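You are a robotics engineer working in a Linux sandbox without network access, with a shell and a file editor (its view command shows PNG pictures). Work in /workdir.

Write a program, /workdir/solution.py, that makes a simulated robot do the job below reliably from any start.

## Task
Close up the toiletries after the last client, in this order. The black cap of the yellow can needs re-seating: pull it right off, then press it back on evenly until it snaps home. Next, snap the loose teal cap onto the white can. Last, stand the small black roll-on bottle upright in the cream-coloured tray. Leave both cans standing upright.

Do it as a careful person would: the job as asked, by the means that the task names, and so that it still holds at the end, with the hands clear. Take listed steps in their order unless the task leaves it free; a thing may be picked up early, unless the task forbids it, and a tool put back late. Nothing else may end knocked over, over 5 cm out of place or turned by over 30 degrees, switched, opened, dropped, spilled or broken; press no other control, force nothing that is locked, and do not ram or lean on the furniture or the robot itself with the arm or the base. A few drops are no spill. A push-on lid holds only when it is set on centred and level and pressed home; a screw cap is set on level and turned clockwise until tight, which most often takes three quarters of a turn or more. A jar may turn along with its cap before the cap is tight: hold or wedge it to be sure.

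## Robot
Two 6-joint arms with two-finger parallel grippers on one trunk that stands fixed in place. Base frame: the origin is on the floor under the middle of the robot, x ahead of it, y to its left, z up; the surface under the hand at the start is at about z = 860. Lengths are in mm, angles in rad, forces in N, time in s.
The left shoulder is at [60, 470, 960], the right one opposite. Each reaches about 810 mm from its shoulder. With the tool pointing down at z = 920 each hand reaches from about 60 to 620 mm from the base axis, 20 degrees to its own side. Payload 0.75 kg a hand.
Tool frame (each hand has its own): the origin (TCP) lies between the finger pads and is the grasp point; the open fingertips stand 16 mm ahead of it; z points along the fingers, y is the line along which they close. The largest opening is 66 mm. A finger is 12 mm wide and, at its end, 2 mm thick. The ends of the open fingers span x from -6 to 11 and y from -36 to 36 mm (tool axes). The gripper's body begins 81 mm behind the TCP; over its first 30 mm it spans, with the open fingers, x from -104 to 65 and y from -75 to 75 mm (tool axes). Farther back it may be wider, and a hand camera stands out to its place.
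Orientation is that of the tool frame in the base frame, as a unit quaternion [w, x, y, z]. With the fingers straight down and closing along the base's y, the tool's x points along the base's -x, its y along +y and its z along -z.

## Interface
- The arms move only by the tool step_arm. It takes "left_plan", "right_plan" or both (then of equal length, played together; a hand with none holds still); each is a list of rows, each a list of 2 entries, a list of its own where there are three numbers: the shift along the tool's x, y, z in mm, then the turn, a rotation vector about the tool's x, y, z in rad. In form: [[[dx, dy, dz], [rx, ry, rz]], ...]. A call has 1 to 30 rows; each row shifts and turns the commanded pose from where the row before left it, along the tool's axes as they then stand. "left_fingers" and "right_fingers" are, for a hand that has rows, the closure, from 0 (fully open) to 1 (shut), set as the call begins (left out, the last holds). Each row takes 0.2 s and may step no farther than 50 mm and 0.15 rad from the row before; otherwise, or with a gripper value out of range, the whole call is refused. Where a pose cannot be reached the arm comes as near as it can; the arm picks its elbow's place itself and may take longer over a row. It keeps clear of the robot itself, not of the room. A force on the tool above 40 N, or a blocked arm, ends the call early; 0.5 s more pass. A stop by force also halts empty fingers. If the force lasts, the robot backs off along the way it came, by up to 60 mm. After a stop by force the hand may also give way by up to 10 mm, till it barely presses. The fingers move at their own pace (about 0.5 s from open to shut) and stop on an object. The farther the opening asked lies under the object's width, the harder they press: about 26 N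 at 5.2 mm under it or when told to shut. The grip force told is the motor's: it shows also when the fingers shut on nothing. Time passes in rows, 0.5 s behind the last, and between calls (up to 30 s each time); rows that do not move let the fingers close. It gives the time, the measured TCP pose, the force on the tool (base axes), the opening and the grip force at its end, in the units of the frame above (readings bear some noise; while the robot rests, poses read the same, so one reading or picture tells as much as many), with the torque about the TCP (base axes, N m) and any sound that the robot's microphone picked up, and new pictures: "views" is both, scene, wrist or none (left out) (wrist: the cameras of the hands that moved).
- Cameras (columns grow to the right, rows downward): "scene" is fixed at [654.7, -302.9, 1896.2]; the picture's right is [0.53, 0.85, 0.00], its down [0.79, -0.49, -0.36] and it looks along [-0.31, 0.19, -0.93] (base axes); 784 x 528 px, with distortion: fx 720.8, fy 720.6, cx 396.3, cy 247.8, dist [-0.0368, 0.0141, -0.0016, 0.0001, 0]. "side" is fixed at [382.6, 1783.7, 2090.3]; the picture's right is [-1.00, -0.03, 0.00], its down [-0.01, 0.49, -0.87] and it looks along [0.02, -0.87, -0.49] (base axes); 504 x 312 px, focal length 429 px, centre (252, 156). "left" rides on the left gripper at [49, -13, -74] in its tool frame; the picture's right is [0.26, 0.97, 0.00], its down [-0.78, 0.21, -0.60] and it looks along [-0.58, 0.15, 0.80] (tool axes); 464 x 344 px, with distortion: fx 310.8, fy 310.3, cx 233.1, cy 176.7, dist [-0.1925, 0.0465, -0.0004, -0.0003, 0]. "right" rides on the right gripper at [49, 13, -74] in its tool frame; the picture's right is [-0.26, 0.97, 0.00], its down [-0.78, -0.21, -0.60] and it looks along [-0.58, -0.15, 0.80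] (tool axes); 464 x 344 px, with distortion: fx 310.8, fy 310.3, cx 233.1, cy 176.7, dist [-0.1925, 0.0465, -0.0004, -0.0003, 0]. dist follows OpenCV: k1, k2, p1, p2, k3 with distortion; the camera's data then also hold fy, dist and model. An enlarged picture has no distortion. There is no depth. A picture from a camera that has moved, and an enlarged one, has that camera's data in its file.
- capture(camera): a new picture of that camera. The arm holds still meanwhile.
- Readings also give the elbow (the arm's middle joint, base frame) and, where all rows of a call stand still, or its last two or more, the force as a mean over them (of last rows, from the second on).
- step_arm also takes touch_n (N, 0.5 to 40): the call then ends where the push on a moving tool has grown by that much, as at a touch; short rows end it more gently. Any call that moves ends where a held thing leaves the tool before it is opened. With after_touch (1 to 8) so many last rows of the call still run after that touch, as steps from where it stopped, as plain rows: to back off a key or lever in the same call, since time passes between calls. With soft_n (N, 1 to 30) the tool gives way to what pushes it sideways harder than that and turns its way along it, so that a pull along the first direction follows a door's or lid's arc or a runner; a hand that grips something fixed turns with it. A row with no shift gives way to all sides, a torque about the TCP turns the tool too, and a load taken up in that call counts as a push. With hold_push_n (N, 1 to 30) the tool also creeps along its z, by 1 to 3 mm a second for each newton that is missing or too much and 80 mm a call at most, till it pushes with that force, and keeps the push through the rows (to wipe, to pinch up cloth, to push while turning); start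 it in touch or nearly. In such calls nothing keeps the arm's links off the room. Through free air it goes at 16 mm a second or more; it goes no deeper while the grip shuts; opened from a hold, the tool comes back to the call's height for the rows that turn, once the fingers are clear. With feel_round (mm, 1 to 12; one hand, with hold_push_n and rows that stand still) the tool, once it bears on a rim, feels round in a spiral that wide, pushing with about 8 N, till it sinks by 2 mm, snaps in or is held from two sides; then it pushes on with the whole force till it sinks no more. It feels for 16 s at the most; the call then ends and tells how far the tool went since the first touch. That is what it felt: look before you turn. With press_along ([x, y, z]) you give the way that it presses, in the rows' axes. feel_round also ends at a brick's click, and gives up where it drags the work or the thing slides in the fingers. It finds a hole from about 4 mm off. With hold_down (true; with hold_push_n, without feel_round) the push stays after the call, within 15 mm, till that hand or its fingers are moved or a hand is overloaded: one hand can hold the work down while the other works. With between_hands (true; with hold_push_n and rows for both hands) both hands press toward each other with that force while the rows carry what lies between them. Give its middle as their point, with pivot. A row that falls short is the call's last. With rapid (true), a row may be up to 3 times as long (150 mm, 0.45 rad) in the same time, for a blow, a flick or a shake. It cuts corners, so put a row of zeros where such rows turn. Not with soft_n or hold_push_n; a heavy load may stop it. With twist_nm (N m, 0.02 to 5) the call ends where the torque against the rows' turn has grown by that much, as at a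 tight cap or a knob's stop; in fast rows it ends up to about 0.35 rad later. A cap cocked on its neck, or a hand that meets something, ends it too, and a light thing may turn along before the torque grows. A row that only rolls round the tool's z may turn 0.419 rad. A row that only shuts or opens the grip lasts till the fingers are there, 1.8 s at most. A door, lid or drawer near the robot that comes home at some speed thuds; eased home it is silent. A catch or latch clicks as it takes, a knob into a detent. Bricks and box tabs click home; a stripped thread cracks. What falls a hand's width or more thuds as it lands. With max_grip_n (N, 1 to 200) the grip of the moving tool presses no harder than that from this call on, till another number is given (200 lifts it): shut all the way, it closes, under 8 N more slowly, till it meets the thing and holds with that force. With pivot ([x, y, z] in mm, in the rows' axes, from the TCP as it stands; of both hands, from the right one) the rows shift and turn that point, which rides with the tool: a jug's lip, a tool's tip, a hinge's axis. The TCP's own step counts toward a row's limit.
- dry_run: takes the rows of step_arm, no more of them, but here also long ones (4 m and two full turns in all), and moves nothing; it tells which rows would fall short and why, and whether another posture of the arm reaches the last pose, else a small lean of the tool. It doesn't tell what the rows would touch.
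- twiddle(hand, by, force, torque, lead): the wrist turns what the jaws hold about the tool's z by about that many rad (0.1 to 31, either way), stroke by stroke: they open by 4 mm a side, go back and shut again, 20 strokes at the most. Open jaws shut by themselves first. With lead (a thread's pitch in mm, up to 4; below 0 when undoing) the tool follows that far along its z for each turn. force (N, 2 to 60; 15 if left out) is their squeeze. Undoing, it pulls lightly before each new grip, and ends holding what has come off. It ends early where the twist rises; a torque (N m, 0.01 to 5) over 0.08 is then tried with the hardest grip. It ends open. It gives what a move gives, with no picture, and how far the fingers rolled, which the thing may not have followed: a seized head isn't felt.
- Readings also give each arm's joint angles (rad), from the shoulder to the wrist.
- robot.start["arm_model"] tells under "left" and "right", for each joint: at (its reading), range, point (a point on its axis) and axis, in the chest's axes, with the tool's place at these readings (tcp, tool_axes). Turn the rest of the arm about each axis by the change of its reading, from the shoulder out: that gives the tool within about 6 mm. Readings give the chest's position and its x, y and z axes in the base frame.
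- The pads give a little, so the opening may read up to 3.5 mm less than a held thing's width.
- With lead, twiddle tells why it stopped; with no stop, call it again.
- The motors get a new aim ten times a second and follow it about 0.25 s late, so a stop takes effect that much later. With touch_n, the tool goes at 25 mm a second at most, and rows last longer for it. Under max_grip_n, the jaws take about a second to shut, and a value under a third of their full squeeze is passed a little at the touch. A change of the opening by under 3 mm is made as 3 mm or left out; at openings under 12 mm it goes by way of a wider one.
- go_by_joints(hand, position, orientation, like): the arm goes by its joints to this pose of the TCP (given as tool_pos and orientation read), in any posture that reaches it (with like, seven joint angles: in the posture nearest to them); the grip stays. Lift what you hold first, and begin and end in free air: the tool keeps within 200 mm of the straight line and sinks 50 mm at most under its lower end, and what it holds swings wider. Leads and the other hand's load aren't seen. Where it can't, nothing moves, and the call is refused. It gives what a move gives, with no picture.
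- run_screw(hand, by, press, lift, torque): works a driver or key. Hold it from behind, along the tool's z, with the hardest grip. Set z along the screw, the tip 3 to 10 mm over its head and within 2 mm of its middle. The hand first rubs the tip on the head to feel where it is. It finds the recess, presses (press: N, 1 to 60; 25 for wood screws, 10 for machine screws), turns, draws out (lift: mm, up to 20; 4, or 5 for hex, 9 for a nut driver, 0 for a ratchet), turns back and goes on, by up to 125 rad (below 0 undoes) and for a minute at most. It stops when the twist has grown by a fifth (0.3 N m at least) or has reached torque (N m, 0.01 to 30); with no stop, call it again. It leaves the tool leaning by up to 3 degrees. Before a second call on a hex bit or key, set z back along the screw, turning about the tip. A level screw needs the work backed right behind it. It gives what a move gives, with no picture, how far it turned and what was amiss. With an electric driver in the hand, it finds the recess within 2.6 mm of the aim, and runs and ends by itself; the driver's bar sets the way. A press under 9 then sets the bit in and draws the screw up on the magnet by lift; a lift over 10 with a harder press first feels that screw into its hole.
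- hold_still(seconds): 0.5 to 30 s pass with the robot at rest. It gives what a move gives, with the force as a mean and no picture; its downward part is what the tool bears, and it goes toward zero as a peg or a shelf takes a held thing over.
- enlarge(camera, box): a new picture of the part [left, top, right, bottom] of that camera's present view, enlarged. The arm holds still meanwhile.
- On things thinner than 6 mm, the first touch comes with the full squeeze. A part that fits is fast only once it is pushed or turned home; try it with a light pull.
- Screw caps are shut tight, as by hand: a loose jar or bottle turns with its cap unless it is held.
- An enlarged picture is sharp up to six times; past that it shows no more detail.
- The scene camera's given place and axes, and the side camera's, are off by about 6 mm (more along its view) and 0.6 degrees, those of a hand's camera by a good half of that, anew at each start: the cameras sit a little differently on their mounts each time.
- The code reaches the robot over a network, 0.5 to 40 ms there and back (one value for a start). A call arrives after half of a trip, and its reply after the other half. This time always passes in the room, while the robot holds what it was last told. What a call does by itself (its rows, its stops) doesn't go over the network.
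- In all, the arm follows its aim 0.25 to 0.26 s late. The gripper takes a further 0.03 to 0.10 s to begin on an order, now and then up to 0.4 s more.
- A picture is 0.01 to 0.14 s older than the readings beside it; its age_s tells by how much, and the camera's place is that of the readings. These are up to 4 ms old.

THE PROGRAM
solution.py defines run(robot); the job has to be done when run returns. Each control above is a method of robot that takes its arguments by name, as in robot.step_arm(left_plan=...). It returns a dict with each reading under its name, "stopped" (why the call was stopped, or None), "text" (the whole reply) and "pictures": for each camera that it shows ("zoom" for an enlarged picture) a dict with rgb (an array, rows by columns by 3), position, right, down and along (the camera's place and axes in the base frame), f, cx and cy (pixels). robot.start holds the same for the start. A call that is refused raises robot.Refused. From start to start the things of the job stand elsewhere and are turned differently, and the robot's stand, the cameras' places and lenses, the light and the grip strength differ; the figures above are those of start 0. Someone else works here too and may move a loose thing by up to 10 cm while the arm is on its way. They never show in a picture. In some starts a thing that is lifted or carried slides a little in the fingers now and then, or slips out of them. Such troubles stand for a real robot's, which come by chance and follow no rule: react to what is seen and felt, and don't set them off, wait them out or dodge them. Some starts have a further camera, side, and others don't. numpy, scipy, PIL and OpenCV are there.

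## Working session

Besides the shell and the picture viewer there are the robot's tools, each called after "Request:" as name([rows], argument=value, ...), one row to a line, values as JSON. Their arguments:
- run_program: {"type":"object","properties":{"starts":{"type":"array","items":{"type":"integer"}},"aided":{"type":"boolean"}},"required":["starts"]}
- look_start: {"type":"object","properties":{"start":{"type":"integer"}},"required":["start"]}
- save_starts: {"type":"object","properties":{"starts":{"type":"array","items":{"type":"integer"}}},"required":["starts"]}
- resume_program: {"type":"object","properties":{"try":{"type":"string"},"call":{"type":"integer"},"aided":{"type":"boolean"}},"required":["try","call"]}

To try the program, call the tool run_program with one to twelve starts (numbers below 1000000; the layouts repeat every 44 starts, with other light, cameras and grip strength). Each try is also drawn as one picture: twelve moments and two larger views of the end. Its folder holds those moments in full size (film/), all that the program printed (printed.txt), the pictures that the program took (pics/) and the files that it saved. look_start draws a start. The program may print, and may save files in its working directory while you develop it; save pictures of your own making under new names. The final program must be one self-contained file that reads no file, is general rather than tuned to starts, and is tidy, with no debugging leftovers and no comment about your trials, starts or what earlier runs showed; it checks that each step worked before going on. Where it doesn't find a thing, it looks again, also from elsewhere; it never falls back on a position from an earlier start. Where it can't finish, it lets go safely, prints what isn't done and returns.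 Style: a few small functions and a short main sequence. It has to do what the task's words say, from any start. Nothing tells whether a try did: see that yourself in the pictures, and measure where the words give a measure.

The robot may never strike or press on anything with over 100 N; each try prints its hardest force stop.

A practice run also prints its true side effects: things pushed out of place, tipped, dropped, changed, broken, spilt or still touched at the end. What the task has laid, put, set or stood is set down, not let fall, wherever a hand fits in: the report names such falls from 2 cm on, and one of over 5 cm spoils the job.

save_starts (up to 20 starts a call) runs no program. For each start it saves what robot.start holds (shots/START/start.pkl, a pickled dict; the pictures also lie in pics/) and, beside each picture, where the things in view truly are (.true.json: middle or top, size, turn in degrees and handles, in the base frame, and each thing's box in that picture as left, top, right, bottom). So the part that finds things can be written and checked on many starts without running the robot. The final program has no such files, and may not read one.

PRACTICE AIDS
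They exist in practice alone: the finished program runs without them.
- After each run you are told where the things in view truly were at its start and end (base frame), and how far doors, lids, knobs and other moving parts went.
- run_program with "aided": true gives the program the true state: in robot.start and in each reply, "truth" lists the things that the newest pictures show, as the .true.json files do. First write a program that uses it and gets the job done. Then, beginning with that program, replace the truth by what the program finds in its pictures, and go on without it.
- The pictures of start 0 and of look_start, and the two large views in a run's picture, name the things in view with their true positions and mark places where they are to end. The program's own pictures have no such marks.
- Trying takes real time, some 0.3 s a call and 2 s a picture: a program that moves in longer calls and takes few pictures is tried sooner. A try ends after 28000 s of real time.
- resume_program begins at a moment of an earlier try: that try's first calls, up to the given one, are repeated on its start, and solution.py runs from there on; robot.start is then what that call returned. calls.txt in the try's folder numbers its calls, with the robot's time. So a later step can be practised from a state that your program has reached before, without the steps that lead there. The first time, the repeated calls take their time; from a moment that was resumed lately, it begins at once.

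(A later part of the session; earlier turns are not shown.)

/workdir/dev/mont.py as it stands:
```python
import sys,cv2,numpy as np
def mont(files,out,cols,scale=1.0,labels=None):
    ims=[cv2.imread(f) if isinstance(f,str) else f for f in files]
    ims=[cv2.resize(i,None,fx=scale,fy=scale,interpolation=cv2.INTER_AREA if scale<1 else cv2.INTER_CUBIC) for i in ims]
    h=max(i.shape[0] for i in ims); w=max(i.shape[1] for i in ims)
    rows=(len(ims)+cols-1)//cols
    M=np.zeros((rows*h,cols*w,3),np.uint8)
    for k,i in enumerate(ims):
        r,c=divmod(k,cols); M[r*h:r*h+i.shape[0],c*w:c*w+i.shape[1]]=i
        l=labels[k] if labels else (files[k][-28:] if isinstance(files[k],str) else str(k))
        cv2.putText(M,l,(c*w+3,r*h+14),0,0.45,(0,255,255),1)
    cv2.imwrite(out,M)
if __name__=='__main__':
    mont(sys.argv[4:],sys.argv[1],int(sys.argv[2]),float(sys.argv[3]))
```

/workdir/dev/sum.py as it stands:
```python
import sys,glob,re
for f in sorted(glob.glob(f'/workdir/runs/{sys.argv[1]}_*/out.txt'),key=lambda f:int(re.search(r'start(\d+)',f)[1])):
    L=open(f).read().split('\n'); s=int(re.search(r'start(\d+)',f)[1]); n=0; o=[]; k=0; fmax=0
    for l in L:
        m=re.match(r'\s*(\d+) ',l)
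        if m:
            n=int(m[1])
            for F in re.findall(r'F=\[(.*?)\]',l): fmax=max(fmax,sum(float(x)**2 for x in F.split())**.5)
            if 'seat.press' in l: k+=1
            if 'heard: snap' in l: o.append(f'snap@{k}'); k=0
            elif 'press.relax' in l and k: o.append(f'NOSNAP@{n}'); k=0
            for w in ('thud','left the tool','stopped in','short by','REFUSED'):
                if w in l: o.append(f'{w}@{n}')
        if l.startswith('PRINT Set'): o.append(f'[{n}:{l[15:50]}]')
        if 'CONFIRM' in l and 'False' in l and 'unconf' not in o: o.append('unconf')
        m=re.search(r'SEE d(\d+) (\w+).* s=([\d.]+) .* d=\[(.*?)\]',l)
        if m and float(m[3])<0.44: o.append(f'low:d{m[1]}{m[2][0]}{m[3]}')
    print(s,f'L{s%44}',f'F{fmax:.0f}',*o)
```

Request:
run_program(starts=[143,144,145,146,147,148,149,150,151,152,153,154], aided=true)

```text
start 143: the program ran to its end; ended at 139 s after 117 calls; force stops 0; side effects: none; picture: runs/032_start143/film.png
truly, at the start (base frame, mm): mousse can middle [500.0, -81.0, 950.0], turned -142.0 degrees; dry shampoo can middle [534.0, 94.0, 950.0], turned 127.0 degrees; roll on bottle middle [320.0, -416.0, 904.0], turned -122.0 degrees; sorting tray top [388.0, -246.0, 864.0], turned 3.0 degrees; bath sponge middle [400.0, -450.0, 876.0]; sorting tray middle [388.0, -246.0, 882.0], turned 3.0 degrees; mousse cap middle [500.0, -81.0, 1035.0], turned -142.0 degrees; dry shampoo cap middle [390.0, 230.0, 884.0], turned -90.0 degrees; glass cloth middle [652.0, -482.0, 863.0], its own corners [[534.0, -376.0, 863.0], [544.0, -593.0, 863.0], [763.0, -584.0, 863.0], [754.0, -367.0, 863.0]], 100% lying open; rechargeable battery middle [630.0, 88.0, 885.0], turned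 -90.0 degrees; rechargeable battery middle [630.0, 24.0, 885.0], turned -90.0 degrees
truly, at the end (base frame, mm): mousse can middle [501.0, -80.0, 950.0], turned -140.0 degrees; dry shampoo can middle [532.0, 93.0, 950.0], turned 127.0 degrees; roll on bottle middle [395.0, -244.0, 908.0], turned -126.0 degrees; sorting tray top [388.0, -246.0, 864.0], turned 3.0 degrees; sorting tray middle [388.0, -246.0, 882.0], turned 3.0 degrees
truly, parts that move: battery charger switch turns from 0 (shut) to 20 (open) degrees: 0 at the start, 0 to 0 on the way, 0 at the end; wax warmer dial turns from 0 (shut) to 240 (open) degrees: 0 at the start, 0 to 0 on the way, 0 at the end; charger contact spring slides from 0 (shut) to 5 (open) mm: -0 at the start, -0 to -0 on the way, -0 at the end; lipstick drawer slides from 0 (shut) to 400 (open) mm: 0 at the start, 0 to 0 on the way, 0 at the end; water flosser switch turns from 0 (shut) to 20 (open) degrees: -0 at the start, -0 to -0 on the way, -0 at the end
All done

start 144: the program ran to its end; ended at 219 s after 154 calls; force stops 0; side effects: none; picture: runs/032_start144/film.png
truly, at the start (base frame, mm): mousse can middle [605.0, -94.0, 950.0], turned 41.0 degrees; dry shampoo can middle [582.0, 49.0, 950.0], turned 36.0 degrees; roll on bottle middle [321.0, -492.0, 904.0], turned 78.0 degrees; sorting tray top [581.0, -359.0, 864.0], turned -85.0 degrees; dry shampoo cap middle [440.0, 130.0, 884.0], turned -90.0 degrees; mousse cap middle [605.0, -94.0, 1035.0], turned 41.0 degrees; sorting tray middle [581.0, -359.0, 882.0], turned -85.0 degrees
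truly, at the end (base frame, mm): mousse can middle [610.0, -92.0, 950.0], turned 41.0 degrees; dry shampoo can middle [581.0, 51.0, 950.0], turned 36.0 degrees; roll on bottle middle [588.0, -359.0, 908.0], turned 162.0 degrees; sorting tray top [581.0, -359.0, 864.0], turned -85.0 degrees
truly, parts that move: battery charger switch turns from 0 (shut) to 20 (open) degrees: 0 at the start, 0 to 0 on the way, 0 at the end; wax warmer dial turns from 0 (shut) to 240 (open) degrees: 0 at the start, 0 to 0 on the way, 0 at the end; charger contact spring slides from 0 (shut) to 5 (open) mm: -0 at the start, -0 to -0 on the way, -0 at the end; lipstick drawer slides from 0 (shut) to 400 (open) mm: 0 at the start, 0 to 0 on the way, 0 at the end
All done

start 145: the program ran to its end; ended at 299 s after 166 calls; force stops 0; side effects: none; picture: runs/032_start145/film.png
truly, at the start (base frame, mm): mousse can middle [519.0, 43.0, 950.0], turned 108.0 degrees; dry shampoo can middle [512.0, 118.0, 950.0], turned 98.0 degrees; roll on bottle middle [316.0, -317.0, 904.0], turned -90.0 degrees; sorting tray top [532.0, -241.0, 864.0], turned 171.0 degrees; bath sponge middle [400.0, -450.0, 876.0]; mousse cap middle [519.0, 43.0, 1035.0], turned 108.0 degrees; dry shampoo cap middle [390.0, 230.0, 884.0], turned -90.0 degrees; sorting tray middle [532.0, -241.0, 882.0], turned 171.0 degrees; glass cloth middle [652.0, -482.0, 863.0], its own corners [[534.0, -376.0, 863.0], [544.0, -593.0, 863.0], [763.0, -584.0, 863.0], [754.0, -367.0, 863.0]], 100% lying open; rechargeable battery middle [630.0, 88.0, 885.0], turned -90.0 degrees
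truly, at the end (base frame, mm): mousse can middle [518.0, 45.0, 950.0], turned 107.0 degrees; dry shampoo can middle [512.0, 118.0, 950.0], turned 98.0 degrees; roll on bottle middle [537.0, -239.0, 908.0], turned -94.0 degrees; sorting tray top [532.0, -241.0, 864.0], turned 171.0 degrees; dry shampoo cap middle [390.0, 230.0, 884.0], turned -90.0 degrees
truly, parts that move: battery charger switch turns from 0 (shut) to 20 (open) degrees: 0 at the start, 0 to 0 on the way, 0 at the end; wax warmer dial turns from 0 (shut) to 240 (open) degrees: 0 at the start, 0 to 0 on the way, 0 at the end; charger contact spring slides from 0 (shut) to 5 (open) mm: -0 at the start, -0 to -0 on the way, -0 at the end; water flosser switch turns from 0 (shut) to 20 (open) degrees: -0 at the start, -0 to -0 on the way, -0 at the end
Setback: the white can is not where it was
Setback: the white can is not where it was
Setback: the white can is not where it was
Setback: the white can is not where it was
Setback: the white can is not where it was
Setback: the white can is not where it was
Setback: the white can is not where it was
Not done: capping the white can

start 146: the program ran to its end; ended at 472 s after 324 calls; force stops 0; side effects: none; picture: runs/032_start146/film.png
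truly, at the start (base frame, mm): mousse can middle [460.0, -140.0, 950.0], turned 36.0 degrees; dry shampoo can middle [473.0, 3.0, 950.0], turned -63.0 degrees; roll on bottle middle [336.0, -559.0, 904.0], turned 21.0 degrees; sorting tray top [406.0, -310.0, 864.0], turned -177.0 degrees; mousse cap middle [460.0, -140.0, 1035.0], turned 36.0 degrees; sorting tray middle [406.0, -310.0, 882.0], turned -177.0 degrees
truly, at the end (base frame, mm): mousse can middle [461.0, -140.0, 950.0], turned 36.0 degrees; dry shampoo can middle [473.0, 8.0, 950.0], turned -62.0 degrees; roll on bottle middle [401.0, -295.0, 908.0], turned 64.0 degrees; sorting tray top [406.0, -310.0, 864.0], turned -177.0 degrees; mousse cap middle [461.0, -140.0, 1035.0], turned 37.0 degrees
truly, parts that move: battery charger switch turns from 0 (shut) to 20 (open) degrees: 0 at the start, 0 to 0 on the way, 0 at the end; wax warmer dial turns from 0 (shut) to 240 (open) degrees: 0 at the start, 0 to 0 on the way, 0 at the end; charger contact spring slides from 0 (shut) to 5 (open) mm: -0 at the start, -0 to -0 on the way, -0 at the end; lipstick drawer slides from 0 (shut) to 400 (open) mm: 0 at the start, 0 to 0 on the way, 0 at the end; water flosser switch turns from 0 (shut) to 20 (open) degrees: -0 at the start, -0 to -0 on the way, -0 at the end
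Setback: the tray is not seen standing
Setback: the tray is not seen standing
Setback: the tray is not seen standing
Setback: the tray is not seen standing
All done

start 147: the program ran to its end; ended at 141 s after 115 calls; force stops 0; side effects: none; picture: runs/032_start147/film.png
truly, at the start (base frame, mm): mousse can middle [546.0, -86.0, 950.0], turned 11.0 degrees; dry shampoo can middle [502.0, 109.0, 950.0], turned 155.0 degrees; roll on bottle middle [299.0, -593.0, 904.0], turned 115.0 degrees; sorting tray top [345.0, -301.0, 864.0], turned 120.0 degrees; sorting tray middle [345.0, -301.0, 882.0], turned 120.0 degrees; mousse cap middle [546.0, -86.0, 1035.0], turned 11.0 degrees; pumice stone middle [580.0, 590.0, 872.0], turned -75.0 degrees; teal gel nail stand middle [580.0, 350.0, 873.0], turned -90.0 degrees; dry shampoo cap middle [390.0, 130.0, 884.0], turned -90.0 degrees; red gel nail stand middle [630.0, 450.0, 873.0], turned -90.0 degrees; bath sponge middle [400.0, -550.0, 876.0]
truly, at the end (base frame, mm): mousse can middle [545.0, -89.0, 950.0], turned 10.0 degrees; dry shampoo can middle [503.0, 110.0, 950.0], turned 156.0 degrees; roll on bottle middle [349.0, -307.0, 908.0], turned 166.0 degrees; sorting tray top [345.0, -301.0, 864.0], turned 120.0 degrees; sorting tray middle [345.0, -301.0, 882.0], turned 120.0 degrees
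truly, parts that move: wax warmer dial turns from 0 (shut) to 240 (open) degrees: 0 at the start, 0 to 0 on the way, 0 at the end; battery charger switch turns from 0 (shut) to 20 (open) degrees: 0 at the start, 0 to 0 on the way, 0 at the end; charger contact spring slides from 0 (shut) to 5 (open) mm: -0 at the start, -0 to -0 on the way, -0 at the end; water flosser switch turns from 0 (shut) to 20 (open) degrees: -0 at the start, -0 to -0 on the way, -0 at the end
All done

start 148: the program ran to its end; ended at 161 s after 123 calls; force stops 0; side effects: none; picture: runs/032_start148/film.png
truly, at the start (base frame, mm): mousse can middle [442.0, -107.0, 950.0], turned 88.0 degrees; dry shampoo can middle [408.0, 90.0, 950.0], turned 79.0 degrees; roll on bottle middle [315.0, -446.0, 904.0], turned 36.0 degrees; sorting tray top [328.0, -267.0, 864.0], turned -170.0 degrees; mousse cap middle [442.0, -107.0, 1035.0], turned 88.0 degrees; sorting tray middle [328.0, -267.0, 882.0], turned -170.0 degrees; dry shampoo cap middle [390.0, 180.0, 884.0], turned -90.0 degrees; teal gel nail stand middle [580.0, 400.0, 873.0], turned -90.0 degrees; bath sponge middle [400.0, -500.0, 876.0]; pumice stone middle [580.0, 640.0, 872.0], turned -75.0 degrees; red gel nail stand middle [630.0, 500.0, 873.0], turned -90.0 degrees; nail polish bottle middle [610.0, 300.0, 896.0], turned -70.0 degrees
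truly, at the end (base frame, mm): mousse can middle [441.0, -107.0, 950.0], turned 88.0 degrees; dry shampoo can middle [408.0, 91.0, 950.0], turned 79.0 degrees; roll on bottle middle [327.0, -269.0, 908.0], turned 6.0 degrees; sorting tray top [328.0, -267.0, 864.0], turned -170.0 degrees; dry shampoo cap middle [408.0, 91.0, 1035.0], turned -77.0 degrees; sorting tray middle [328.0, -267.0, 882.0], turned -170.0 degrees; mousse cap middle [441.0, -107.0, 1035.0], turned 88.0 degrees
truly, parts that move: battery charger switch turns from 0 (shut) to 20 (open) degrees: 0 at the start, 0 to 0 on the way, 0 at the end; wax warmer dial turns from 0 (shut) to 240 (open) degrees: 0 at the start, 0 to 0 on the way, 0 at the end; charger contact spring slides from 0 (shut) to 5 (open) mm: -0 at the start, -0 to -0 on the way, -0 at the end; battery drawer slides from 0 (shut) to 400 (open) mm: 0 at the start, 0 to 0 on the way, 0 at the end; lipstick drawer slides from 0 (shut) to 400 (open) mm: 0 at the start, 0 to 0 on the way, 0 at the end
Setback: the yellow can may have been moved
All done

start 149: the program ran to its end; ended at 148 s after 123 calls; force stops 0; side effects: none; picture: runs/032_start149/film.png
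truly, at the start (base frame, mm): mousse can middle [603.0, -72.0, 950.0], turned -147.0 degrees; dry shampoo can middle [596.0, 151.0, 950.0], turned -53.0 degrees; roll on bottle middle [522.0, -406.0, 904.0], turned 179.0 degrees; sorting tray top [647.0, -244.0, 864.0], turned -84.0 degrees; dry shampoo cap middle [490.0, 180.0, 884.0], turned -90.0 degrees; mousse cap middle [603.0, -72.0, 1035.0], turned -147.0 degrees
truly, at the end (base frame, mm): mousse can middle [603.0, -73.0, 950.0], turned -147.0 degrees; dry shampoo can middle [593.0, 151.0, 950.0], turned -53.0 degrees; roll on bottle middle [653.0, -241.0, 908.0], turned -161.0 degrees; sorting tray top [647.0, -244.0, 864.0], turned -84.0 degrees
truly, parts that move: wax warmer dial turns from 0 (shut) to 240 (open) degrees: 0 at the start, 0 to 0 on the way, 0 at the end; battery charger switch turns from 0 (shut) to 20 (open) degrees: 0 at the start, 0 to 0 on the way, 0 at the end; charger contact spring slides from 0 (shut) to 5 (open) mm: -0 at the start, -0 to -0 on the way, -0 at the end; water flosser switch turns from 0 (shut) to 20 (open) degrees: -0 at the start, -0 to -0 on the way, -0 at the end
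All done

start 150: the program ran to its end; ended at 223 s after 160 calls; force stops 0; side effects: none; picture: runs/032_start150/film.png
truly, at the start (base frame, mm): mousse can middle [497.0, -67.0, 950.0], turned -84.0 degrees; dry shampoo can middle [571.0, 18.0, 950.0], turned -153.0 degrees; roll on bottle middle [347.0, -407.0, 904.0], turned -43.0 degrees; sorting tray top [592.0, -255.0, 864.0], turned -103.0 degrees; mousse cap middle [497.0, -67.0, 1035.0], turned -84.0 degrees; sorting tray middle [592.0, -255.0, 882.0], turned -103.0 degrees; dry shampoo cap middle [440.0, 180.0, 884.0], turned -90.0 degrees; bath sponge middle [450.0, -500.0, 876.0]; teal gel nail stand middle [630.0, 400.0, 873.0], turned -90.0 degrees
truly, at the end (base frame, mm): mousse can middle [498.0, -68.0, 950.0], turned -85.0 degrees; dry shampoo can middle [572.0, 17.0, 950.0], turned -153.0 degrees; roll on bottle middle [591.0, -260.0, 908.0], turned 14.0 degrees; sorting tray top [592.0, -255.0, 864.0], turned -103.0 degrees
truly, parts that move: wax warmer dial turns from 0 (shut) to 240 (open) degrees: 0 at the start, 0 to 0 on the way, 0 at the end; battery charger switch turns from 0 (shut) to 20 (open) degrees: 0 at the start, 0 to 0 on the way, 0 at the end; charger contact spring slides from 0 (shut) to 5 (open) mm: -0 at the start, -0 to -0 on the way, -0 at the end; lipstick drawer slides from 0 (shut) to 400 (open) mm: 0 at the start, 0 to 0 on the way, 0 at the end; water flosser switch turns from 0 (shut) to 20 (open) degrees: -0 at the start, -0 to -0 on the way, -0 at the end
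All done

start 151: the program ran to its end; ended at 160 s after 122 calls; force stops 0; side effects: none; picture: runs/032_start151/film.png
truly, at the start (base frame, mm): mousse can middle [454.0, -71.0, 950.0], turned -123.0 degrees; dry shampoo can middle [486.0, 84.0, 950.0], turned -149.0 degrees; roll on bottle middle [313.0, -418.0, 904.0], turned 89.0 degrees; sorting tray top [388.0, -241.0, 864.0], turned -96.0 degrees; bath sponge middle [400.0, -450.0, 876.0]; mousse cap middle [454.0, -71.0, 1035.0], turned -123.0 degrees; sorting tray middle [388.0, -241.0, 882.0], turned -96.0 degrees; dry shampoo cap middle [390.0, 230.0, 884.0], turned -90.0 degrees; glass cloth middle [652.0, -482.0, 863.0], its own corners [[534.0, -376.0, 863.0], [544.0, -593.0, 863.0], [763.0, -584.0, 863.0], [754.0, -367.0, 863.0]], 100% lying open; rechargeable battery middle [630.0, 88.0, 885.0], turned -90.0 degrees; rechargeable battery middle [630.0, 24.0, 885.0], turned -90.0 degrees
truly, at the end (base frame, mm): mousse can middle [455.0, -70.0, 950.0], turned -122.0 degrees; dry shampoo can middle [484.0, 82.0, 950.0], turned -149.0 degrees; roll on bottle middle [395.0, -242.0, 908.0], turned 141.0 degrees; sorting tray top [388.0, -241.0, 864.0], turned -96.0 degrees; mousse cap middle [455.0, -70.0, 1035.0], turned -121.0 degrees; dry shampoo cap middle [484.0, 82.0, 1035.0], turned -72.0 degrees; sorting tray middle [388.0, -241.0, 882.0], turned -96.0 degrees
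truly, parts that move: battery charger switch turns from 0 (shut) to 20 (open) degrees: 0 at the start, 0 to 0 on the way, 0 at the end; wax warmer dial turns from 0 (shut) to 240 (open) degrees: 0 at the start, 0 to 0 on the way, 0 at the end; charger contact spring slides from 0 (shut) to 5 (open) mm: -0 at the start, -0 to -0 on the way, -0 at the end; lipstick drawer slides from 0 (shut) to 400 (open) mm: 0 at the start, 0 to 0 on the way, 0 at the end; water flosser switch turns from 0 (shut) to 20 (open) degrees: -0 at the start, -0 to -0 on the way, -0 at the end
All done

start 152: the program ran to its end; ended at 386 s after 231 calls; force stops 4, the hardest at 40 N; side effects: roll on bottle was let fall 2 cm into its place; picture: runs/032_start152/film.png
truly, at the start (base frame, mm): mousse can middle [663.0, 47.0, 950.0], turned -26.0 degrees; dry shampoo can middle [650.0, 158.0, 950.0], turned -116.0 degrees; roll on bottle middle [409.0, -408.0, 904.0], turned 127.0 degrees; sorting tray top [639.0, -191.0, 864.0], turned -173.0 degrees; bath sponge middle [500.0, -450.0, 876.0]; dry shampoo cap middle [490.0, 230.0, 884.0], turned -90.0 degrees; mousse cap middle [663.0, 47.0, 1035.0], turned -26.0 degrees
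truly, at the end (base frame, mm): mousse can middle [664.0, 47.0, 950.0], turned -24.0 degrees; dry shampoo can middle [651.0, 159.0, 950.0], turned -116.0 degrees; roll on bottle middle [645.0, -193.0, 908.0], turned 155.0 degrees; sorting tray top [639.0, -191.0, 864.0], turned -173.0 degrees
truly, parts that move: wax warmer dial turns from 0 (shut) to 240 (open) degrees: 0 at the start, 0 to 0 on the way, 0 at the end; battery charger switch turns from 0 (shut) to 20 (open) degrees: 0 at the start, 0 to 0 on the way, 0 at the end; charger contact spring slides from 0 (shut) to 5 (open) mm: -0 at the start, -0 to -0 on the way, -0 at the end; lipstick drawer slides from 0 (shut) to 400 (open) mm: 0 at the start, 0 to 0 on the way, 0 at the end; water flosser switch turns from 0 (shut) to 20 (open) degrees: -0 at the start, -0 to -0 on the way, -0 at the end
Setback: stopped in row 4 (right hand): the force on the tool passed its limit at 40 N (the readings are from after the stop); the commanded pose is now the measured one
Setback: stopped in row 4 (right hand): the force on the tool passed its limit at 40 N (the readings are from after the stop); the commanded pose is now the measured one
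Setback: stopped (right hand): the force on the tool passed its limit at 40 N (the readings are from after the stop); the commanded pose is now the measured one
Setback: stopped in row 2 (right hand): the force on the tool passed its limit at 40 N (the readings are from after the stop); the commanded pose is now the measured one
All done

start 153: the program ran to its end; ended at 245 s after 159 calls; force stops 0; side effects: none; picture: runs/032_start153/film.png
truly, at the start (base frame, mm): mousse can middle [583.0, -116.0, 950.0], turned -88.0 degrees; dry shampoo can middle [509.0, -16.0, 950.0], turned 98.0 degrees; roll on bottle middle [376.0, -480.0, 904.0], turned -65.0 degrees; sorting tray top [400.0, -288.0, 864.0], turned 104.0 degrees; sorting tray middle [400.0, -288.0, 882.0], turned 104.0 degrees; mousse cap middle [583.0, -116.0, 1035.0], turned -88.0 degrees
truly, at the end (base frame, mm): mousse can middle [580.0, -114.0, 950.0], turned -89.0 degrees; dry shampoo can middle [512.0, -21.0, 950.0], turned 97.0 degrees; roll on bottle middle [400.0, -288.0, 908.0], turned -45.0 degrees; sorting tray top [400.0, -288.0, 864.0], turned 104.0 degrees
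truly, parts that move: battery charger switch turns from 0 (shut) to 20 (open) degrees: 0 at the start, 0 to 0 on the way, 0 at the end; charger contact spring slides from 0 (shut) to 5 (open) mm: -0 at the start, -0 to -0 on the way, -0 at the end; wax warmer dial turns from 0 (shut) to 240 (open) degrees: 0 at the start, 0 to 0 on the way, 0 at the end
All done

start 154: the program ran to its end; ended at 146 s after 117 calls; force stops 0; side effects: none; picture: runs/032_start154/film.png
truly, at the start (base frame, mm): mousse can middle [510.0, -119.0, 950.0], turned -101.0 degrees; dry shampoo can middle [578.0, 163.0, 950.0], turned 92.0 degrees; roll on bottle middle [466.0, -409.0, 904.0], turned 95.0 degrees; sorting tray top [484.0, -282.0, 864.0], turned -90.0 degrees; mousse cap middle [510.0, -119.0, 1035.0], turned -101.0 degrees; sorting tray middle [484.0, -282.0, 882.0], turned -90.0 degrees; dry shampoo cap middle [490.0, 180.0, 884.0], turned -90.0 degrees
truly, at the end (base frame, mm): mousse can middle [510.0, -120.0, 950.0], turned -102.0 degrees; dry shampoo can middle [578.0, 163.0, 950.0], turned 92.0 degrees; roll on bottle middle [486.0, -281.0, 908.0], turned 50.0 degrees; sorting tray top [484.0, -282.0, 864.0], turned -90.0 degrees
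truly, parts that move: battery charger switch turns from 0 (shut) to 20 (open) degrees: 0 at the start, 0 to 0 on the way, 0 at the end; wax warmer dial turns from 0 (shut) to 240 (open) degrees: 0 at the start, 0 to 0 on the way, 0 at the end; charger contact spring slides from 0 (shut) to 5 (open) mm: -0 at the start, -0 to -0 on the way, -0 at the end; lipstick drawer slides from 0 (shut) to 400 (open) mm: 0 at the start, 0 to 0 on the way, 0 at the end; water flosser switch turns from 0 (shut) to 20 (open) degrees: -0 at the start, -0 to -0 on the way, -0 at the end
All done
```

```bash
cd /workdir && python3 dev/sum.py 032; grep -n "SURVEY\|PLAN\|SEE.*white\|PRINT" runs/032_start145/out.txt | sed 's/  */ /g' | cut -c1-200 | head -30
```

```text
143 L11 F30 snap@4 snap@2
144 L12 F31 snap@2 snap@4
145 L13 F23 snap@3 low:d18w0.35 low:d19w0.35 [94:the white can is not where it was] low:d20w0.36 low:d21w0.35 [101:the white can is not where it was] low:d22w0.36 low:d23w0.35 [108:the white can is not where it was] low:d24w0.36 low:d25w0.34 [115:the white can is not where it was] low:d26w0.35 low:d27w0.34 [122:the white can is not where it was] low:d28w0.35 low:d29w0.35 [129:the white can is not where it was] low:d30w0.35 low:d31w0.34 [136:the white can is not where it was]
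146 L14 F25 unconf snap@2 snap@3 [190:the tray is not seen standing] [225:the tray is not seen standing] [260:the tray is not seen standing] [295:the tray is not seen standing]
147 L15 F27 snap@2 snap@4
148 L16 F27 [6:the yellow can may have been moved] snap@4 snap@4
149 L17 F31 snap@4 snap@3 low:d30r0.34
150 L18 F35 snap@7 snap@3
151 L19 F27 snap@2 snap@4 low:d29r0.31
152 L20 F37 snap@3 snap@1 stopped in@191 [191:stopped in row 4 (right hand): the ] stopped in@219 [219:stopped in row 4 (right hand): the ] [220:stopped (right hand): the force on ] stopped in@222 [222:stopped in row 2 (right hand): the ]
153 L21 F25 snap@4 snap@3
154 L22 F28 snap@2 snap@4
5: SURVEY tray [ 546. -247.] 0.78 | roll-on [ 329. -323.] 0.62 | yellow can* [530. 35.] 0.58 | white can [523. 113.] 0.33 | teal cap [401. 221.] 0.61 |
6: PLAN plan_slide (26.5 (right h100/y67/p12 h100/y73/p12))
26: SURVEY tray [ 544. -248.] 0.78 | yellow can* [442. 37.] 0.64 | roll-on [ 329. -323.] 0.62 | white can [522. 110.] 0.43 | teal cap [400. 221.] 0.61 |
27: PLAN plan_pull (30.0 (right h100/y53/p12 h176/y-49/p42))
85: SURVEY tray [ 546. -247.] 0.78 | yellow can* [442. 35.] 0.63 | roll-on [ 329. -323.] 0.63 | white can [522. 110.] 0.43 | teal cap [400. 221.] 0.61 |
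86: PLAN plan_slide (26.5 (right h100/y73/p12 h100/y67/p12))
107: SURVEY tray [ 546. -247.] 0.78 | roll-on [ 330. -324.] 0.63 | yellow can* [530. 37.] 0.56 | white can [523. 113.] 0.33 | teal cap [401. 221.] 0.62 |
108: PLAN plan_transfer (26.3 (left h25/y-56/p42 h25/y-58/p42))
112: SEE d18 white can s=0.35 top=[ 504.7 116.5 1063.9] d=[-18.5 4. 48.9] tilt=[-0.5 -2.1]
113: SEE d19 white can s=0.35 top=[ 518. 84.8 1060.8] d=[ -5.2 -27.7 45.8] tilt=[-0.1 -1.8]
114:PRINT Setback: the white can is not where it was
118: SURVEY tray [ 546. -247.] 0.78 | roll-on [ 329. -323.] 0.63 | yellow can* [530. 37.] 0.55 | white can [523. 113.] 0.33 | teal cap [400. 221.] 0.61 |
119: PLAN plan_transfer (26.3 (left h25/y-56/p42 h25/y-58/p42))
122: SEE d20 white can s=0.36 top=[ 505. 116.5 1063.6] d=[-18.2 4. 48.6] tilt=[-0.3 -2.2]
123: SEE d21 white can s=0.35 top=[ 504.9 116.5 1063.5] d=[-18.2 4. 48.5] tilt=[-0.3 -2.3]
124:PRINT Setback: the white can is not where it was
128: SURVEY tray [ 546. -247.] 0.77 | roll-on [ 329. -323.] 0.62 | yellow can* [530. 37.] 0.55 | white can [523. 113.] 0.33 | teal cap [400. 221.] 0.61 |
129: PLAN plan_transfer (26.3 (left h25/y-56/p42 h25/y-58/p42))
132: SEE d22 white can s=0.36 top=[ 505.5 115.8 1063.1] d=[-17.7 3.3 48.1] tilt=[-0.2 -2.5]
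133: SEE d23 white can s=0.35 top=[ 505.7 115.4 1062.9] d=[-17.5 2.9 47.9] tilt=[ 0.1 -3.1]
134:PRINT Setback: the white can is not where it was
138: SURVEY tray [ 546. -247.] 0.77 | roll-on [ 329. -323.] 0.62 | yellow can* [530. 37.] 0.56 | white can [523. 113.] 0.33 | teal cap [400. 221.] 0.61 |
139: PLAN plan_transfer (26.3 (left h25/y-56/p42 h25/y-58/p42))
142: SEE d24 white can s=0.36 top=[ 505. 116.2 1063.8] d=[-18.2 3.7 48.8] tilt=[-0.5 -2.3]
143: SEE d25 white can s=0.34 top=[ 518.4 84.7 1060.5] d=[ -4.8 -27.8 45.5] tilt=[-0.2 -1.5]
144:PRINT Setback: the white can is not where it was
148: SURVEY tray [ 546. -247.] 0.78 | roll-on [ 329. -323.] 0.63 | yellow can* [530. 37.] 0.55 | white can [523. 113.] 0.33 | teal cap [401. 221.] 0.61 |
149: PLAN plan_transfer (26.3 (left h25/y-56/p42 h25/y-58/p42))
152: SEE d26 white can s=0.35 top=[ 505. 116.6 1063.7] d=[-18.2 4. 48.7] tilt=[-0.5 -2.1]
153: SEE d27 white can s=0.34 top=[ 518.6 84.3 1060.3] d=[ -4.6 -28.2 45.3] tilt=[ 0. -1.9]
```

```bash
cd /workdir && grep -n "SURVEY\|CONFIRM\|PRINT" runs/032_start146/out.txt | sed 's/  */ /g' | cut -c1-200 | head -40
```

```text
4: CONFIRM scene tray [ 444.2 -324. 860. ] 0.38 False
5: CONFIRM scene tray [ 383.4 -130.1 860. ] 0.33 False
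6: CONFIRM scene roll-on [ 346.6 -573.1 860. ] 0.29 True
7: CONFIRM scene tray [ 398.5 -150.7 860. ] 0.29 False
19: CONFIRM None tray [ 405. -333.3 860. ] 0.37 True
20: SURVEY yellow can* [ 463. -150.] 0.65 | white can [475. -5.] 0.59 | roll-on [ 347. -573.] 0.29 | teal cap [439. 120.] 0.58 | tray [ 405. -333.] 0.37 |
76: CONFIRM scene roll-on [ 346.6 -573.1 860. ] 0.30 True
77: CONFIRM scene tray [ 444.3 -325.9 860. ] 0.39 False
78: CONFIRM scene tray [ 384.1 -134.8 860. ] 0.33 False
79: CONFIRM scene tray [ 397.7 -153.3 860. ] 0.29 False
80: CONFIRM side tray [ 410.4 -321.4 860. ] 0.38 True
81: SURVEY yellow can* [ 465. -150.] 0.66 | white can [475. -5.] 0.58 | roll-on [ 347. -573.] 0.30 | teal cap [441. 120.] 0.58 | tray [ 410. -321.] 0.38 |
134: CONFIRM scene roll-on [ 346.6 -573.1 860. ] 0.29 True
135: CONFIRM scene tray [ 444.4 -327.8 860. ] 0.38 False
136: CONFIRM scene tray [ 383.4 -130.1 860. ] 0.35 False
137: CONFIRM scene tray [ 397.7 -153.3 860. ] 0.29 False
138: CONFIRM side tray [ 411.3 -319.7 860. ] 0.37 True
139: SURVEY white can* [474. 0.] 0.68 | yellow can* [ 465. -150.] 0.66 | roll-on [ 347. -573.] 0.29 | tray [ 411. -320.] 0.37 |
167: CONFIRM scene tray [ 383.4 -130.1 860. ] 0.35 False
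168: CONFIRM scene tray [ 444.3 -325.9 860. ] 0.31 False
169: CONFIRM scene roll-on [ 404.5 -308.8 860. ] 0.30 True
170: CONFIRM scene tray [397.1 -59.1 860. ] 0.26 False
185: SURVEY white can* [474. 0.] 0.68 | yellow can* [ 465. -150.] 0.67 | roll-on [ 404. -309.] 0.30 |
186:PRINT Setback: the tray is not seen standing
187: CONFIRM scene roll-on [ 404.5 -308.8 860. ] 0.31 True
188: CONFIRM scene tray [ 383.4 -130.1 860. ] 0.34 False
189: CONFIRM scene tray [ 444.3 -325.9 860. ] 0.31 False
190: CONFIRM scene tray [397. -57.2 860. ] 0.26 False
205: SURVEY white can* [474. 0.] 0.68 | yellow can* [ 465. -150.] 0.67 | roll-on [ 404. -309.] 0.31 |
206:PRINT Setback: the tray is not seen standing
207: CONFIRM scene roll-on [ 404.5 -308.8 860. ] 0.30 True
208: CONFIRM scene tray [ 383.4 -130.1 860. ] 0.34 False
209: CONFIRM scene tray [ 444.3 -325.9 860. ] 0.31 False
210: CONFIRM scene tray [ 397.7 -153.3 860. ] 0.29 False
225: SURVEY white can* [474. 0.] 0.67 | yellow can* [ 465. -150.] 0.66 | roll-on [ 404. -309.] 0.30 |
226:PRINT Setback: the tray is not seen standing
227: CONFIRM scene roll-on [ 404.5 -309. 860. ] 0.30 True
228: CONFIRM scene tray [ 383.3 -128.1 860. ] 0.34 False
229: CONFIRM scene tray [ 444.1 -322.1 860. ] 0.31 False
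230: CONFIRM scene tray [ 397.7 -153.3 860. ] 0.29 False
```

```bash
cd /workdir && n=$(grep -n "stopped in" runs/032_start152/out.txt | head -1 | cut -d: -f1); sed -n "$((n-32)),$((n+50))p" runs/032_start152/out.txt | sed 's/  */ /g; s/_[gj]\.//' | cut -c1-190
```

```text
163 glide t=274 l [589.9 249.4 959.4] q5=-0.58 F=[-14. 5. 1.] w=66.1 e=[ 0.7 -2.2 -0. ] r=0.8
164 glide t=275 l [590.2 251.4 964.4] q5=-0.59 F=[14. -7. -6.] w=66.1 e=[ 1. -0.2 5. ] r=0.6
165 glide t=276 l [590. 254.2 954.3] q5=-0.58 F=[ 2. -1. 5.] w=66.1 e=[ 0.8 2.6 -5.1] r=0.5
166 grasp.fingers t=277 l [590. 254.1 953.1] q5=-0.58 F=[ 2. -2. 5.] w=48.1
167 glide t=280 l [647.1 159.8 953.3] q5=-0.37 F=[-17. 9. 1.] w=48.1 e=[-0.8 0.2 -2.8] r=0.7
168 glide t=281 l [649.1 158.8 953.3] q5=-0.39 F=[-15. 6. 6.] w=48.1 e=[ 1.2 -0.8 4.2] r=0.6
169 release.relax t=282 l [649.3 158.7 953.3] q5=-0.39 F=[-3. 2. -4.] w=48.1
170 release.fingers t=283 l [649.4 158.7 953.7] q5=-0.39 F=[ 0. 1. -1.] w=66.1
171 glide t=285 l [588.6 187.6 974.4] q5=-0.49 F=[15. -7. -5.] w=66.1 e=[-0.1 -2.5 5.6] r=0.7
172 jump t=289 l [ 587.7 189. 1151.7] q5=-0.04 F=[ 2. 2. -4.] w=66.1 e=[-0.9 1.4 1.7]
173 jump t=292 l [ 272.9 256.6 1148.7] q5=1.85 F=[ 1. 0. -8.] w=66.1 e=[ 0.8 -1.3 -1.3]
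174 jump t=294 l [ 61.3 184.2 1148.8] q5=1.86 F=[ 0. -12. 9.] w=66.1 e=[ 1.3 -0.8 -1.2]
 TRUE W(651,159,z860,t0)
 SURVEY tray [ 645. -189.] 0.76 | yellow can* [666. 49.] 0.52 | white can* [653. 162.] 0.49 | roll-on [ 412. -405.] 0.42 |
 PLAN plan_transfer (17.8 (right h42/y0/p60 h42/y26/p60))
176 jump t=302 r [ 322.6 -405.4 1050.7] q5=1.03 F=[9. 5. 7.] w=66.1 e=[0.2 0.7 0.7]
177 jump t=303 r [ 323.6 -406.9 933.8] q5=0.58 F=[ 1. -1. 8.] w=66.1 e=[ 1.2 -0.8 1.8]
 SEE d38 roll-on s=0.57 top=[ 410.1 -402.3 924.5] d=[-2.4 3.2 1.5] tilt=[2. 5.6]
179 glide t=306 r [ 364.9 -404.2 916.2] q5=0.57 F=[-11. -3. 2.] w=66.1 e=[0.6 0.5 0.6] r=0.3
 SEE d39 roll-on s=0.53 top=[ 411.8 -401.4 925.3] d=[1.8 0.9 0.8] tilt=[1.9 5.4]
181 glide t=308 r [ 397.9 -406. 905. ] q5=0.51 F=[-13. -2. 0.] w=66.1 e=[-1.2 -2.6 -1.4] r=0.1
 SEE d40 roll-on s=0.51 top=[ 412.1 -401.4 923.8] d=[ 0.3 -0. -1.5] tilt=[1.9 5.4]
183 glide t=309 r [ 412. -404.8 902.4] q5=0.50 F=[-12. -2. 1.] w=66.1 e=[ 0.6 -1.4 -0.5] r=0.1
184 grasp.fingers t=310 r [ 414. -403.1 902.4] q5=0.50 F=[-12. -3. -0.] w=39.4
185 glide t=311 r [ 413.8 -402. 920. ] q5=0.58 F=[ -1. -1. -13.] w=39.4 e=[-0.2 1.1 -0.4] r=0.7
 TRUE Ro(410,-405,z877,t1)
 SEE d41 roll-on s=0.64 top=[ 416. -401. 941.8] d=[ 3.8 -0.7 0.4] tilt=[1.1 4.3]
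187 glide t=313 r [ 413.6 -400.1 971.6] q5=0.76 F=[ 0. 0. -12.] w=39.4 e=[-0.2 1.9 -0.5] r=0.2
188 jump t=315 r [ 622.3 -196.5 968. ] q5=1.19 F=[-28. -15. -8.] w=39.4 e=[-1.4 -0.3 -8.1]
189 jump t=316 r [ 641. -188. 968.] q5=1.32 F=[-32. -16. -9.] w=39.4 e=[-0.7 -0.6 -8.1]
 TRUE Ro(641,-192,z927,t3)
 SEE d42 roll-on s=0.64 top=[ 643.7 -185.7 989.7] d=[-0.2 -0.1 0. ] tilt=[2.6 5.6]
191 glide t=318 r [ 639.5 -188.8 947.4] q5=1.26 F=[-25. -13. -9.] w=39.4 stopped in row 4 (right hand): the force on the tool passed its limit at 40 N (the readings are from after the stop);
PRINT Setback: stopped in row 4 (right hand): the force on the tool passed its limit at 40 N (the readings are from after the stop); the commanded pose is now the measured one
192 jump t=319 r [ 614.2 -202.5 966.6] q5=1.19 F=[31. 15. 5.] w=39.4 e=[ 1.7 -0.6 -5.4]
193 jump t=321 r [ 410.7 -402.4 970.4] q5=0.79 F=[14. 6. 1.] w=39.4 e=[ 0.9 0.5 -1.6]
 TRUE Ro(407,-404,z927,t2)
 SEE d43 roll-on s=0.64 top=[ 413. -400.9 992.2] d=[-0. -0. 0.] tilt=[1.9 5.4]
195 glide t=323 r [ 409.9 -404. 928.5] q5=0.64 F=[ 2. -0. 6.] w=39.4 e=[ 0.1 -1.1 -1.5] r=0.2
196 glide t=324 r [ 409.4 -401.5 910.5] q5=0.58 F=[3. 1. 7.] w=39.4 e=[-0.4 1.4 0.5] r=0.2
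197 glide t=325 r [ 412.6 -400.3 902.7] q5=0.52 F=[ 1. 3. 17.] w=39.4 e=[2.8 2.6 6.7] r=1.4
198 release.relax t=326 r [ 413. -400.3 902.9] q5=0.52 F=[-2. -2. -2.] w=39.4
199 release.fingers t=327 r [ 412.7 -399.1 902.9] q5=0.52 F=[-1. -0. 0.] w=66.1
200 glide t=329 r [ 380.5 -391.2 962.8] q5=0.76 F=[ 0. -1. -10.] w=66.1 e=[ 0.2 1.9 -1.8] r=0.2
201 jump t=330 r [ 380.9 -391.2 1048.3] q5=1.05 F=[ 2. 0. -9.] w=66.1 e=[ 0.4 0. -1.7]
202 jump t=332 r [ 60.2 -184.2 1149.1] q5=1.85 F=[ 0. -11. -13.] w=66.1 e=[ 0.2 0.8 -0.9]
 TRUE Ro(409,-405,z860,t0)
 SURVEY tray [ 646. -190.] 0.76 | yellow can* [666. 49.] 0.51 | white can* [653. 162.] 0.49 | roll-on [ 409. -403.] 0.44 |
 PLAN plan_transfer (16.4 (right h42/y1/p60 h42/y26/p60))
204 jump t=358 r [ 319.7 -403.4 1051. ] q5=1.03 F=[10. 5. 7.] w=66.1 e=[0.4 0.8 1. ]
205 jump t=359 r [ 320.3 -404.3 933.8] q5=0.59 F=[0. 1. 8.] w=66.1 e=[ 1. -0.1 1.8]
 SEE d44 roll-on s=0.58 top=[ 409.5 -398.9 924.5] d=[0.3 3.8 1.5] tilt=[1.9 5.5]
207 glide t=362 r [ 364.9 -400.3 915.9] q5=0.56 F=[-11. -3. -2.] w=66.1 e=[1.1 1.4 0.3] r=0.6
 SEE d45 roll-on s=0.53 top=[ 410.9 -398. 925.3] d=[1.4 0.9 0.9] tilt=[1.8 5.3]
209 glide t=363 r [ 396.1 -399.7 905.6] q5=0.52 F=[-13. -2. 0.] w=66.1 e=[-2.1 0.5 -0.8] r=0.2
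 SEE d46 roll-on s=0.51 top=[ 413. -397.8 924. ] d=[ 2.1 0.2 -1.3] tilt=[1.8 5.3]
211 glide t=365 r [ 411.6 -400.9 902.5] q5=0.50 F=[-12. -3. 2.] w=66.1 e=[-0.7 -1.1 -0.6] r=0.4
212 grasp.fingers t=366 r [ 412.9 -401.9 902.5] q5=0.50 F=[-11. -5. 2.] w=39.4
213 glide t=367 r [ 412.4 -401.2 918.4] q5=0.57 F=[ 0. -1. -12.] w=39.4 e=[-0.5 0.7 -2.1] r=0.5
 TRUE Ro(409,-405,z876,t0)
 SEE d47 roll-on s=0.63 top=[ 415.2 -400.1 940.1] d=[ 2.5 -2.9 0.1] tilt=[0.6 4.4]
215 glide t=369 r [ 412.2 -400.5 972.1] q5=0.76 F=[ -0. 1. -11.] w=39.4 e=[-0.2 0.7 -0.4] r=0.4
216 jump t=371 r [ 618.1 -200.6 969.1] q5=1.18 F=[-28. -14. -8.] w=39.4 e=[-1.5 -0. -7.5]
217 jump t=372 r [ 646.4 -186.3 970.8] q5=1.38 F=[-18. -10. -5.] w=39.4 e=[-0.3 1.2 -5.8]
 TRUE Ro(646,-190,z930,t3)
 SEE d48 roll-on s=0.65 top=[ 649.5 -183.8 992.3] d=[-0.3 -0.1 0. ] tilt=[1.9 5.3]
219 glide t=374 r [ 645. -188.5 947. ] q5=1.29 F=[-10. -5. -3.] w=39.4 stopped in row 4 (right hand): the force on the tool passed its limit at 40 N (the readings are from after the stop); t
PRINT Setback: stopped in row 4 (right hand): the force on the tool passed its limit at 40 N (the readings are from after the stop); the commanded pose is now the measured one
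220 jump t=375 r [ 637.6 -192.4 942.2] q5=1.26 F=[-31. -16. -9.] w=39.4 stopped (right hand): the force on the tool passed its limit at 40 N (the readings are from after the stop); the comma
PRINT Setback: stopped (right hand): the force on the tool passed its limit at 40 N (the readings are from after the stop); the commanded pose is now the measured one
221 glide t=376 r [ 638.4 -191.5 940.2] q5=1.26 F=[-32. -17. -7.] w=39.4 e=[ 0.8 0.9 -2. ] r=0.2
222 glide t=377 r [ 640.8 -191. 936.3] q5=1.23 F=[-4. -2. -2.] w=39.4 stopped in row 2 (right hand): the force on the tool passed its limit at 40 N (the readings are from after the stop); th
PRINT Setback: stopped in row 2 (right hand): the force on the tool passed its limit at 40 N (the readings are from after the stop); the commanded pose is now the measured one
223 glide t=378 r [ 640.7 -191. 936.3] q5=1.23 F=[-2. -2. -0.] w=39.4 e=[-0.1 0. 0. ] r=0.0
224 glide t=378 r [ 642.4 -190.6 928.2] q5=1.19 F=[16. 8. 5.] w=39.4 e=[1.6 0.4 1.9] r=0.5
225 glide t=380 r [ 643.1 -189.6 923.5] q5=1.17 F=[11. 5. 6.] w=39.4 e=[2.3 1.4 7.2] r=1.0
226 release.relax t=380 r [ 644.6 -189.2 925.9] q5=1.17 F=[-13. -7. -9.] w=39.4
227 release.fingers t=382 r [ 645.1 -188.9 927.7] q5=1.17 F=[-10. -5. -6.] w=66.1
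228 glide t=383 r [ 617.7 -196. 1006.4] q5=1.24 F=[30. 15. 5.] w=66.1 e=[ 0.5 0.2 14.9] r=1.6
229 jump t=384 r [ 537.3 -234.9 1147.3] q5=1.52 F=[19. 10. 10.] w=66.1 e=[ 0.4 0.8 -2.7]
230 jump t=386 r [ 60.4 -183.2 1148.6] q5=1.85 F=[ 0. 14. 8.] w=66.1 e=[ 0.4 1.8 -1.4]
 TRUE Ro(645,-193,z864,t0)
 SURVEY tray [ 645. -191.] 0.69 | roll-on [ 646. -191.] 0.72 | white can* [653. 162.] 0.50 | yellow can* [666. 49.] 0.49 |
```

```bash
cd /workdir && ls runs/032_start145/pics | head -40 | tr '\n' ' '; ls runs/032_start146/pics | head -12 | tr '\n' ' '; python3 dev/mont.py /tmp/m.png 2 1.0 runs/032_start145/d18.jpg runs/032_start145/d19.jpg
```

```text
000_left.json 000_left.png 000_right.json 000_right.png 000_scene.json 000_scene.png 000_side.json 000_side.png 003_scene.json 003_scene.png 004_zoom.json 004_zoom.png 009_right.json 009_right.png 012_right.json 012_right.png 014_right.json 014_right.png 028_scene.json 028_scene.png 033_right.json 033_right.png 036_right.json 036_right.png 038_right.json 038_right.png 044_left.json 044_left.png 046_left.json 046_left.png 049_left.json 049_left.png 052_left.json 052_left.png 058_left.json 058_left.png 061_left.json 061_left.png 066_left.json 066_left.png 000_left.json 000_left.png 000_right.json 000_right.png 000_scene.json 000_scene.png 000_side.json 000_side.png 003_scene.json 003_scene.png 004_zoom.json 004_zoom.png 
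```

View /tmp/m.png

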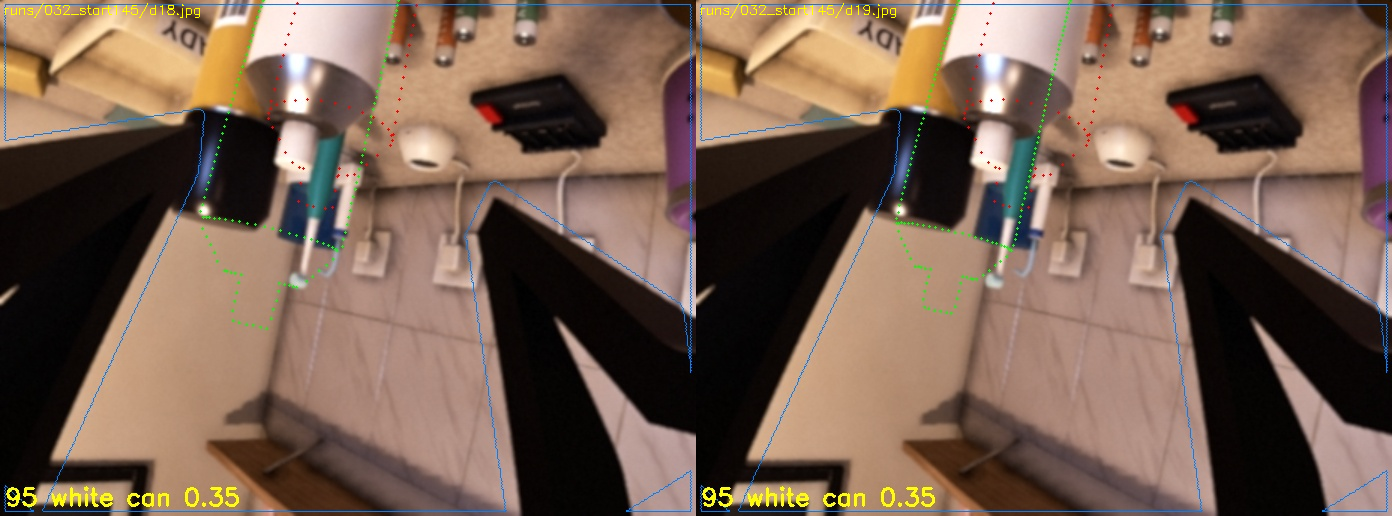

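```bash
cd /workdir && ls -t dev/*.py | head -20; cat dev/lib.py; python3 - <<'E'
import cv2
a=cv2.imread('runs/032_start146/pics/003_scene.png'); import glob
b=cv2.imread(sorted(glob.glob('runs/032_start146/pics/*_scene.png'))[-1])
import numpy as np
cv2.imwrite('/tmp/m.png',np.hstack([cv2.resize(x[130:480,100:480],None,fx=2,fy=2) for x in (a,b)]))
E
```

```text
dev/sum.py
dev/t31.py
dev/t30.py
dev/t21.py
dev/sub.py
dev/moves.py
dev/t20.py
dev/t19.py
dev/t12.py
dev/t18.py
dev/t17.py
dev/t16.py
dev/t15.py
dev/t14.py
dev/t13.py
dev/names.py
dev/t10.py
dev/t11.py
dev/cal2.py
dev/fr2.py
import sys,time,types,pickle,glob,os,re
sys.path.insert(0,'/workdir/dev')
exec(''.join(open('/workdir/dev/src/'+f).read() for f in ('a_geo.py','b_vis.py','c_arm.py','d_plan.py','e_job.py')))
np.set_printoptions(precision=1,suppress=True,linewidth=200)
THINGS=[YELLOW_CAN,YELLOW_OPEN,WHITE_CAN,WHITE_OPEN,BLACK_CAP,TEAL_CAP,ROLL_ON,TRAY]
def load(f):
    pic,beige,free,th,foot,axis,span,sway=pickle.load(open(f,'rb'))
    v=View(pic,beige); v.free=free
    thing=min((t for t in THINGS if t.name==th[0]),key=lambda t:abs(t.rings[-1][1]-th[1][-1][1]) if t.rings else 0)
    return v,Sight(0,thing,foot,axis),span,sway
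def draw(view,sights,txt='',z=1.5):
    im=cv2.resize(view.picture['rgb'][:,:,::-1],None,fx=z,fy=z)
    for g,c in zip(sights,((0,255,0),(0,0,255),(255,0,255),(255,255,0))):
        for p in view.project(model(g.thing,g.foot,g.axis,view.eye)[0]): cv2.circle(im,(int(p[0]*z),int(p[1]*z)),1,c,-1)
    cv2.putText(im,txt,(5,im.shape[0]-10),0,0.5*z,(0,255,255),2); return im
def top(s): return s.foot+s.axis*(s.thing.rings[-1][1]-25)
```

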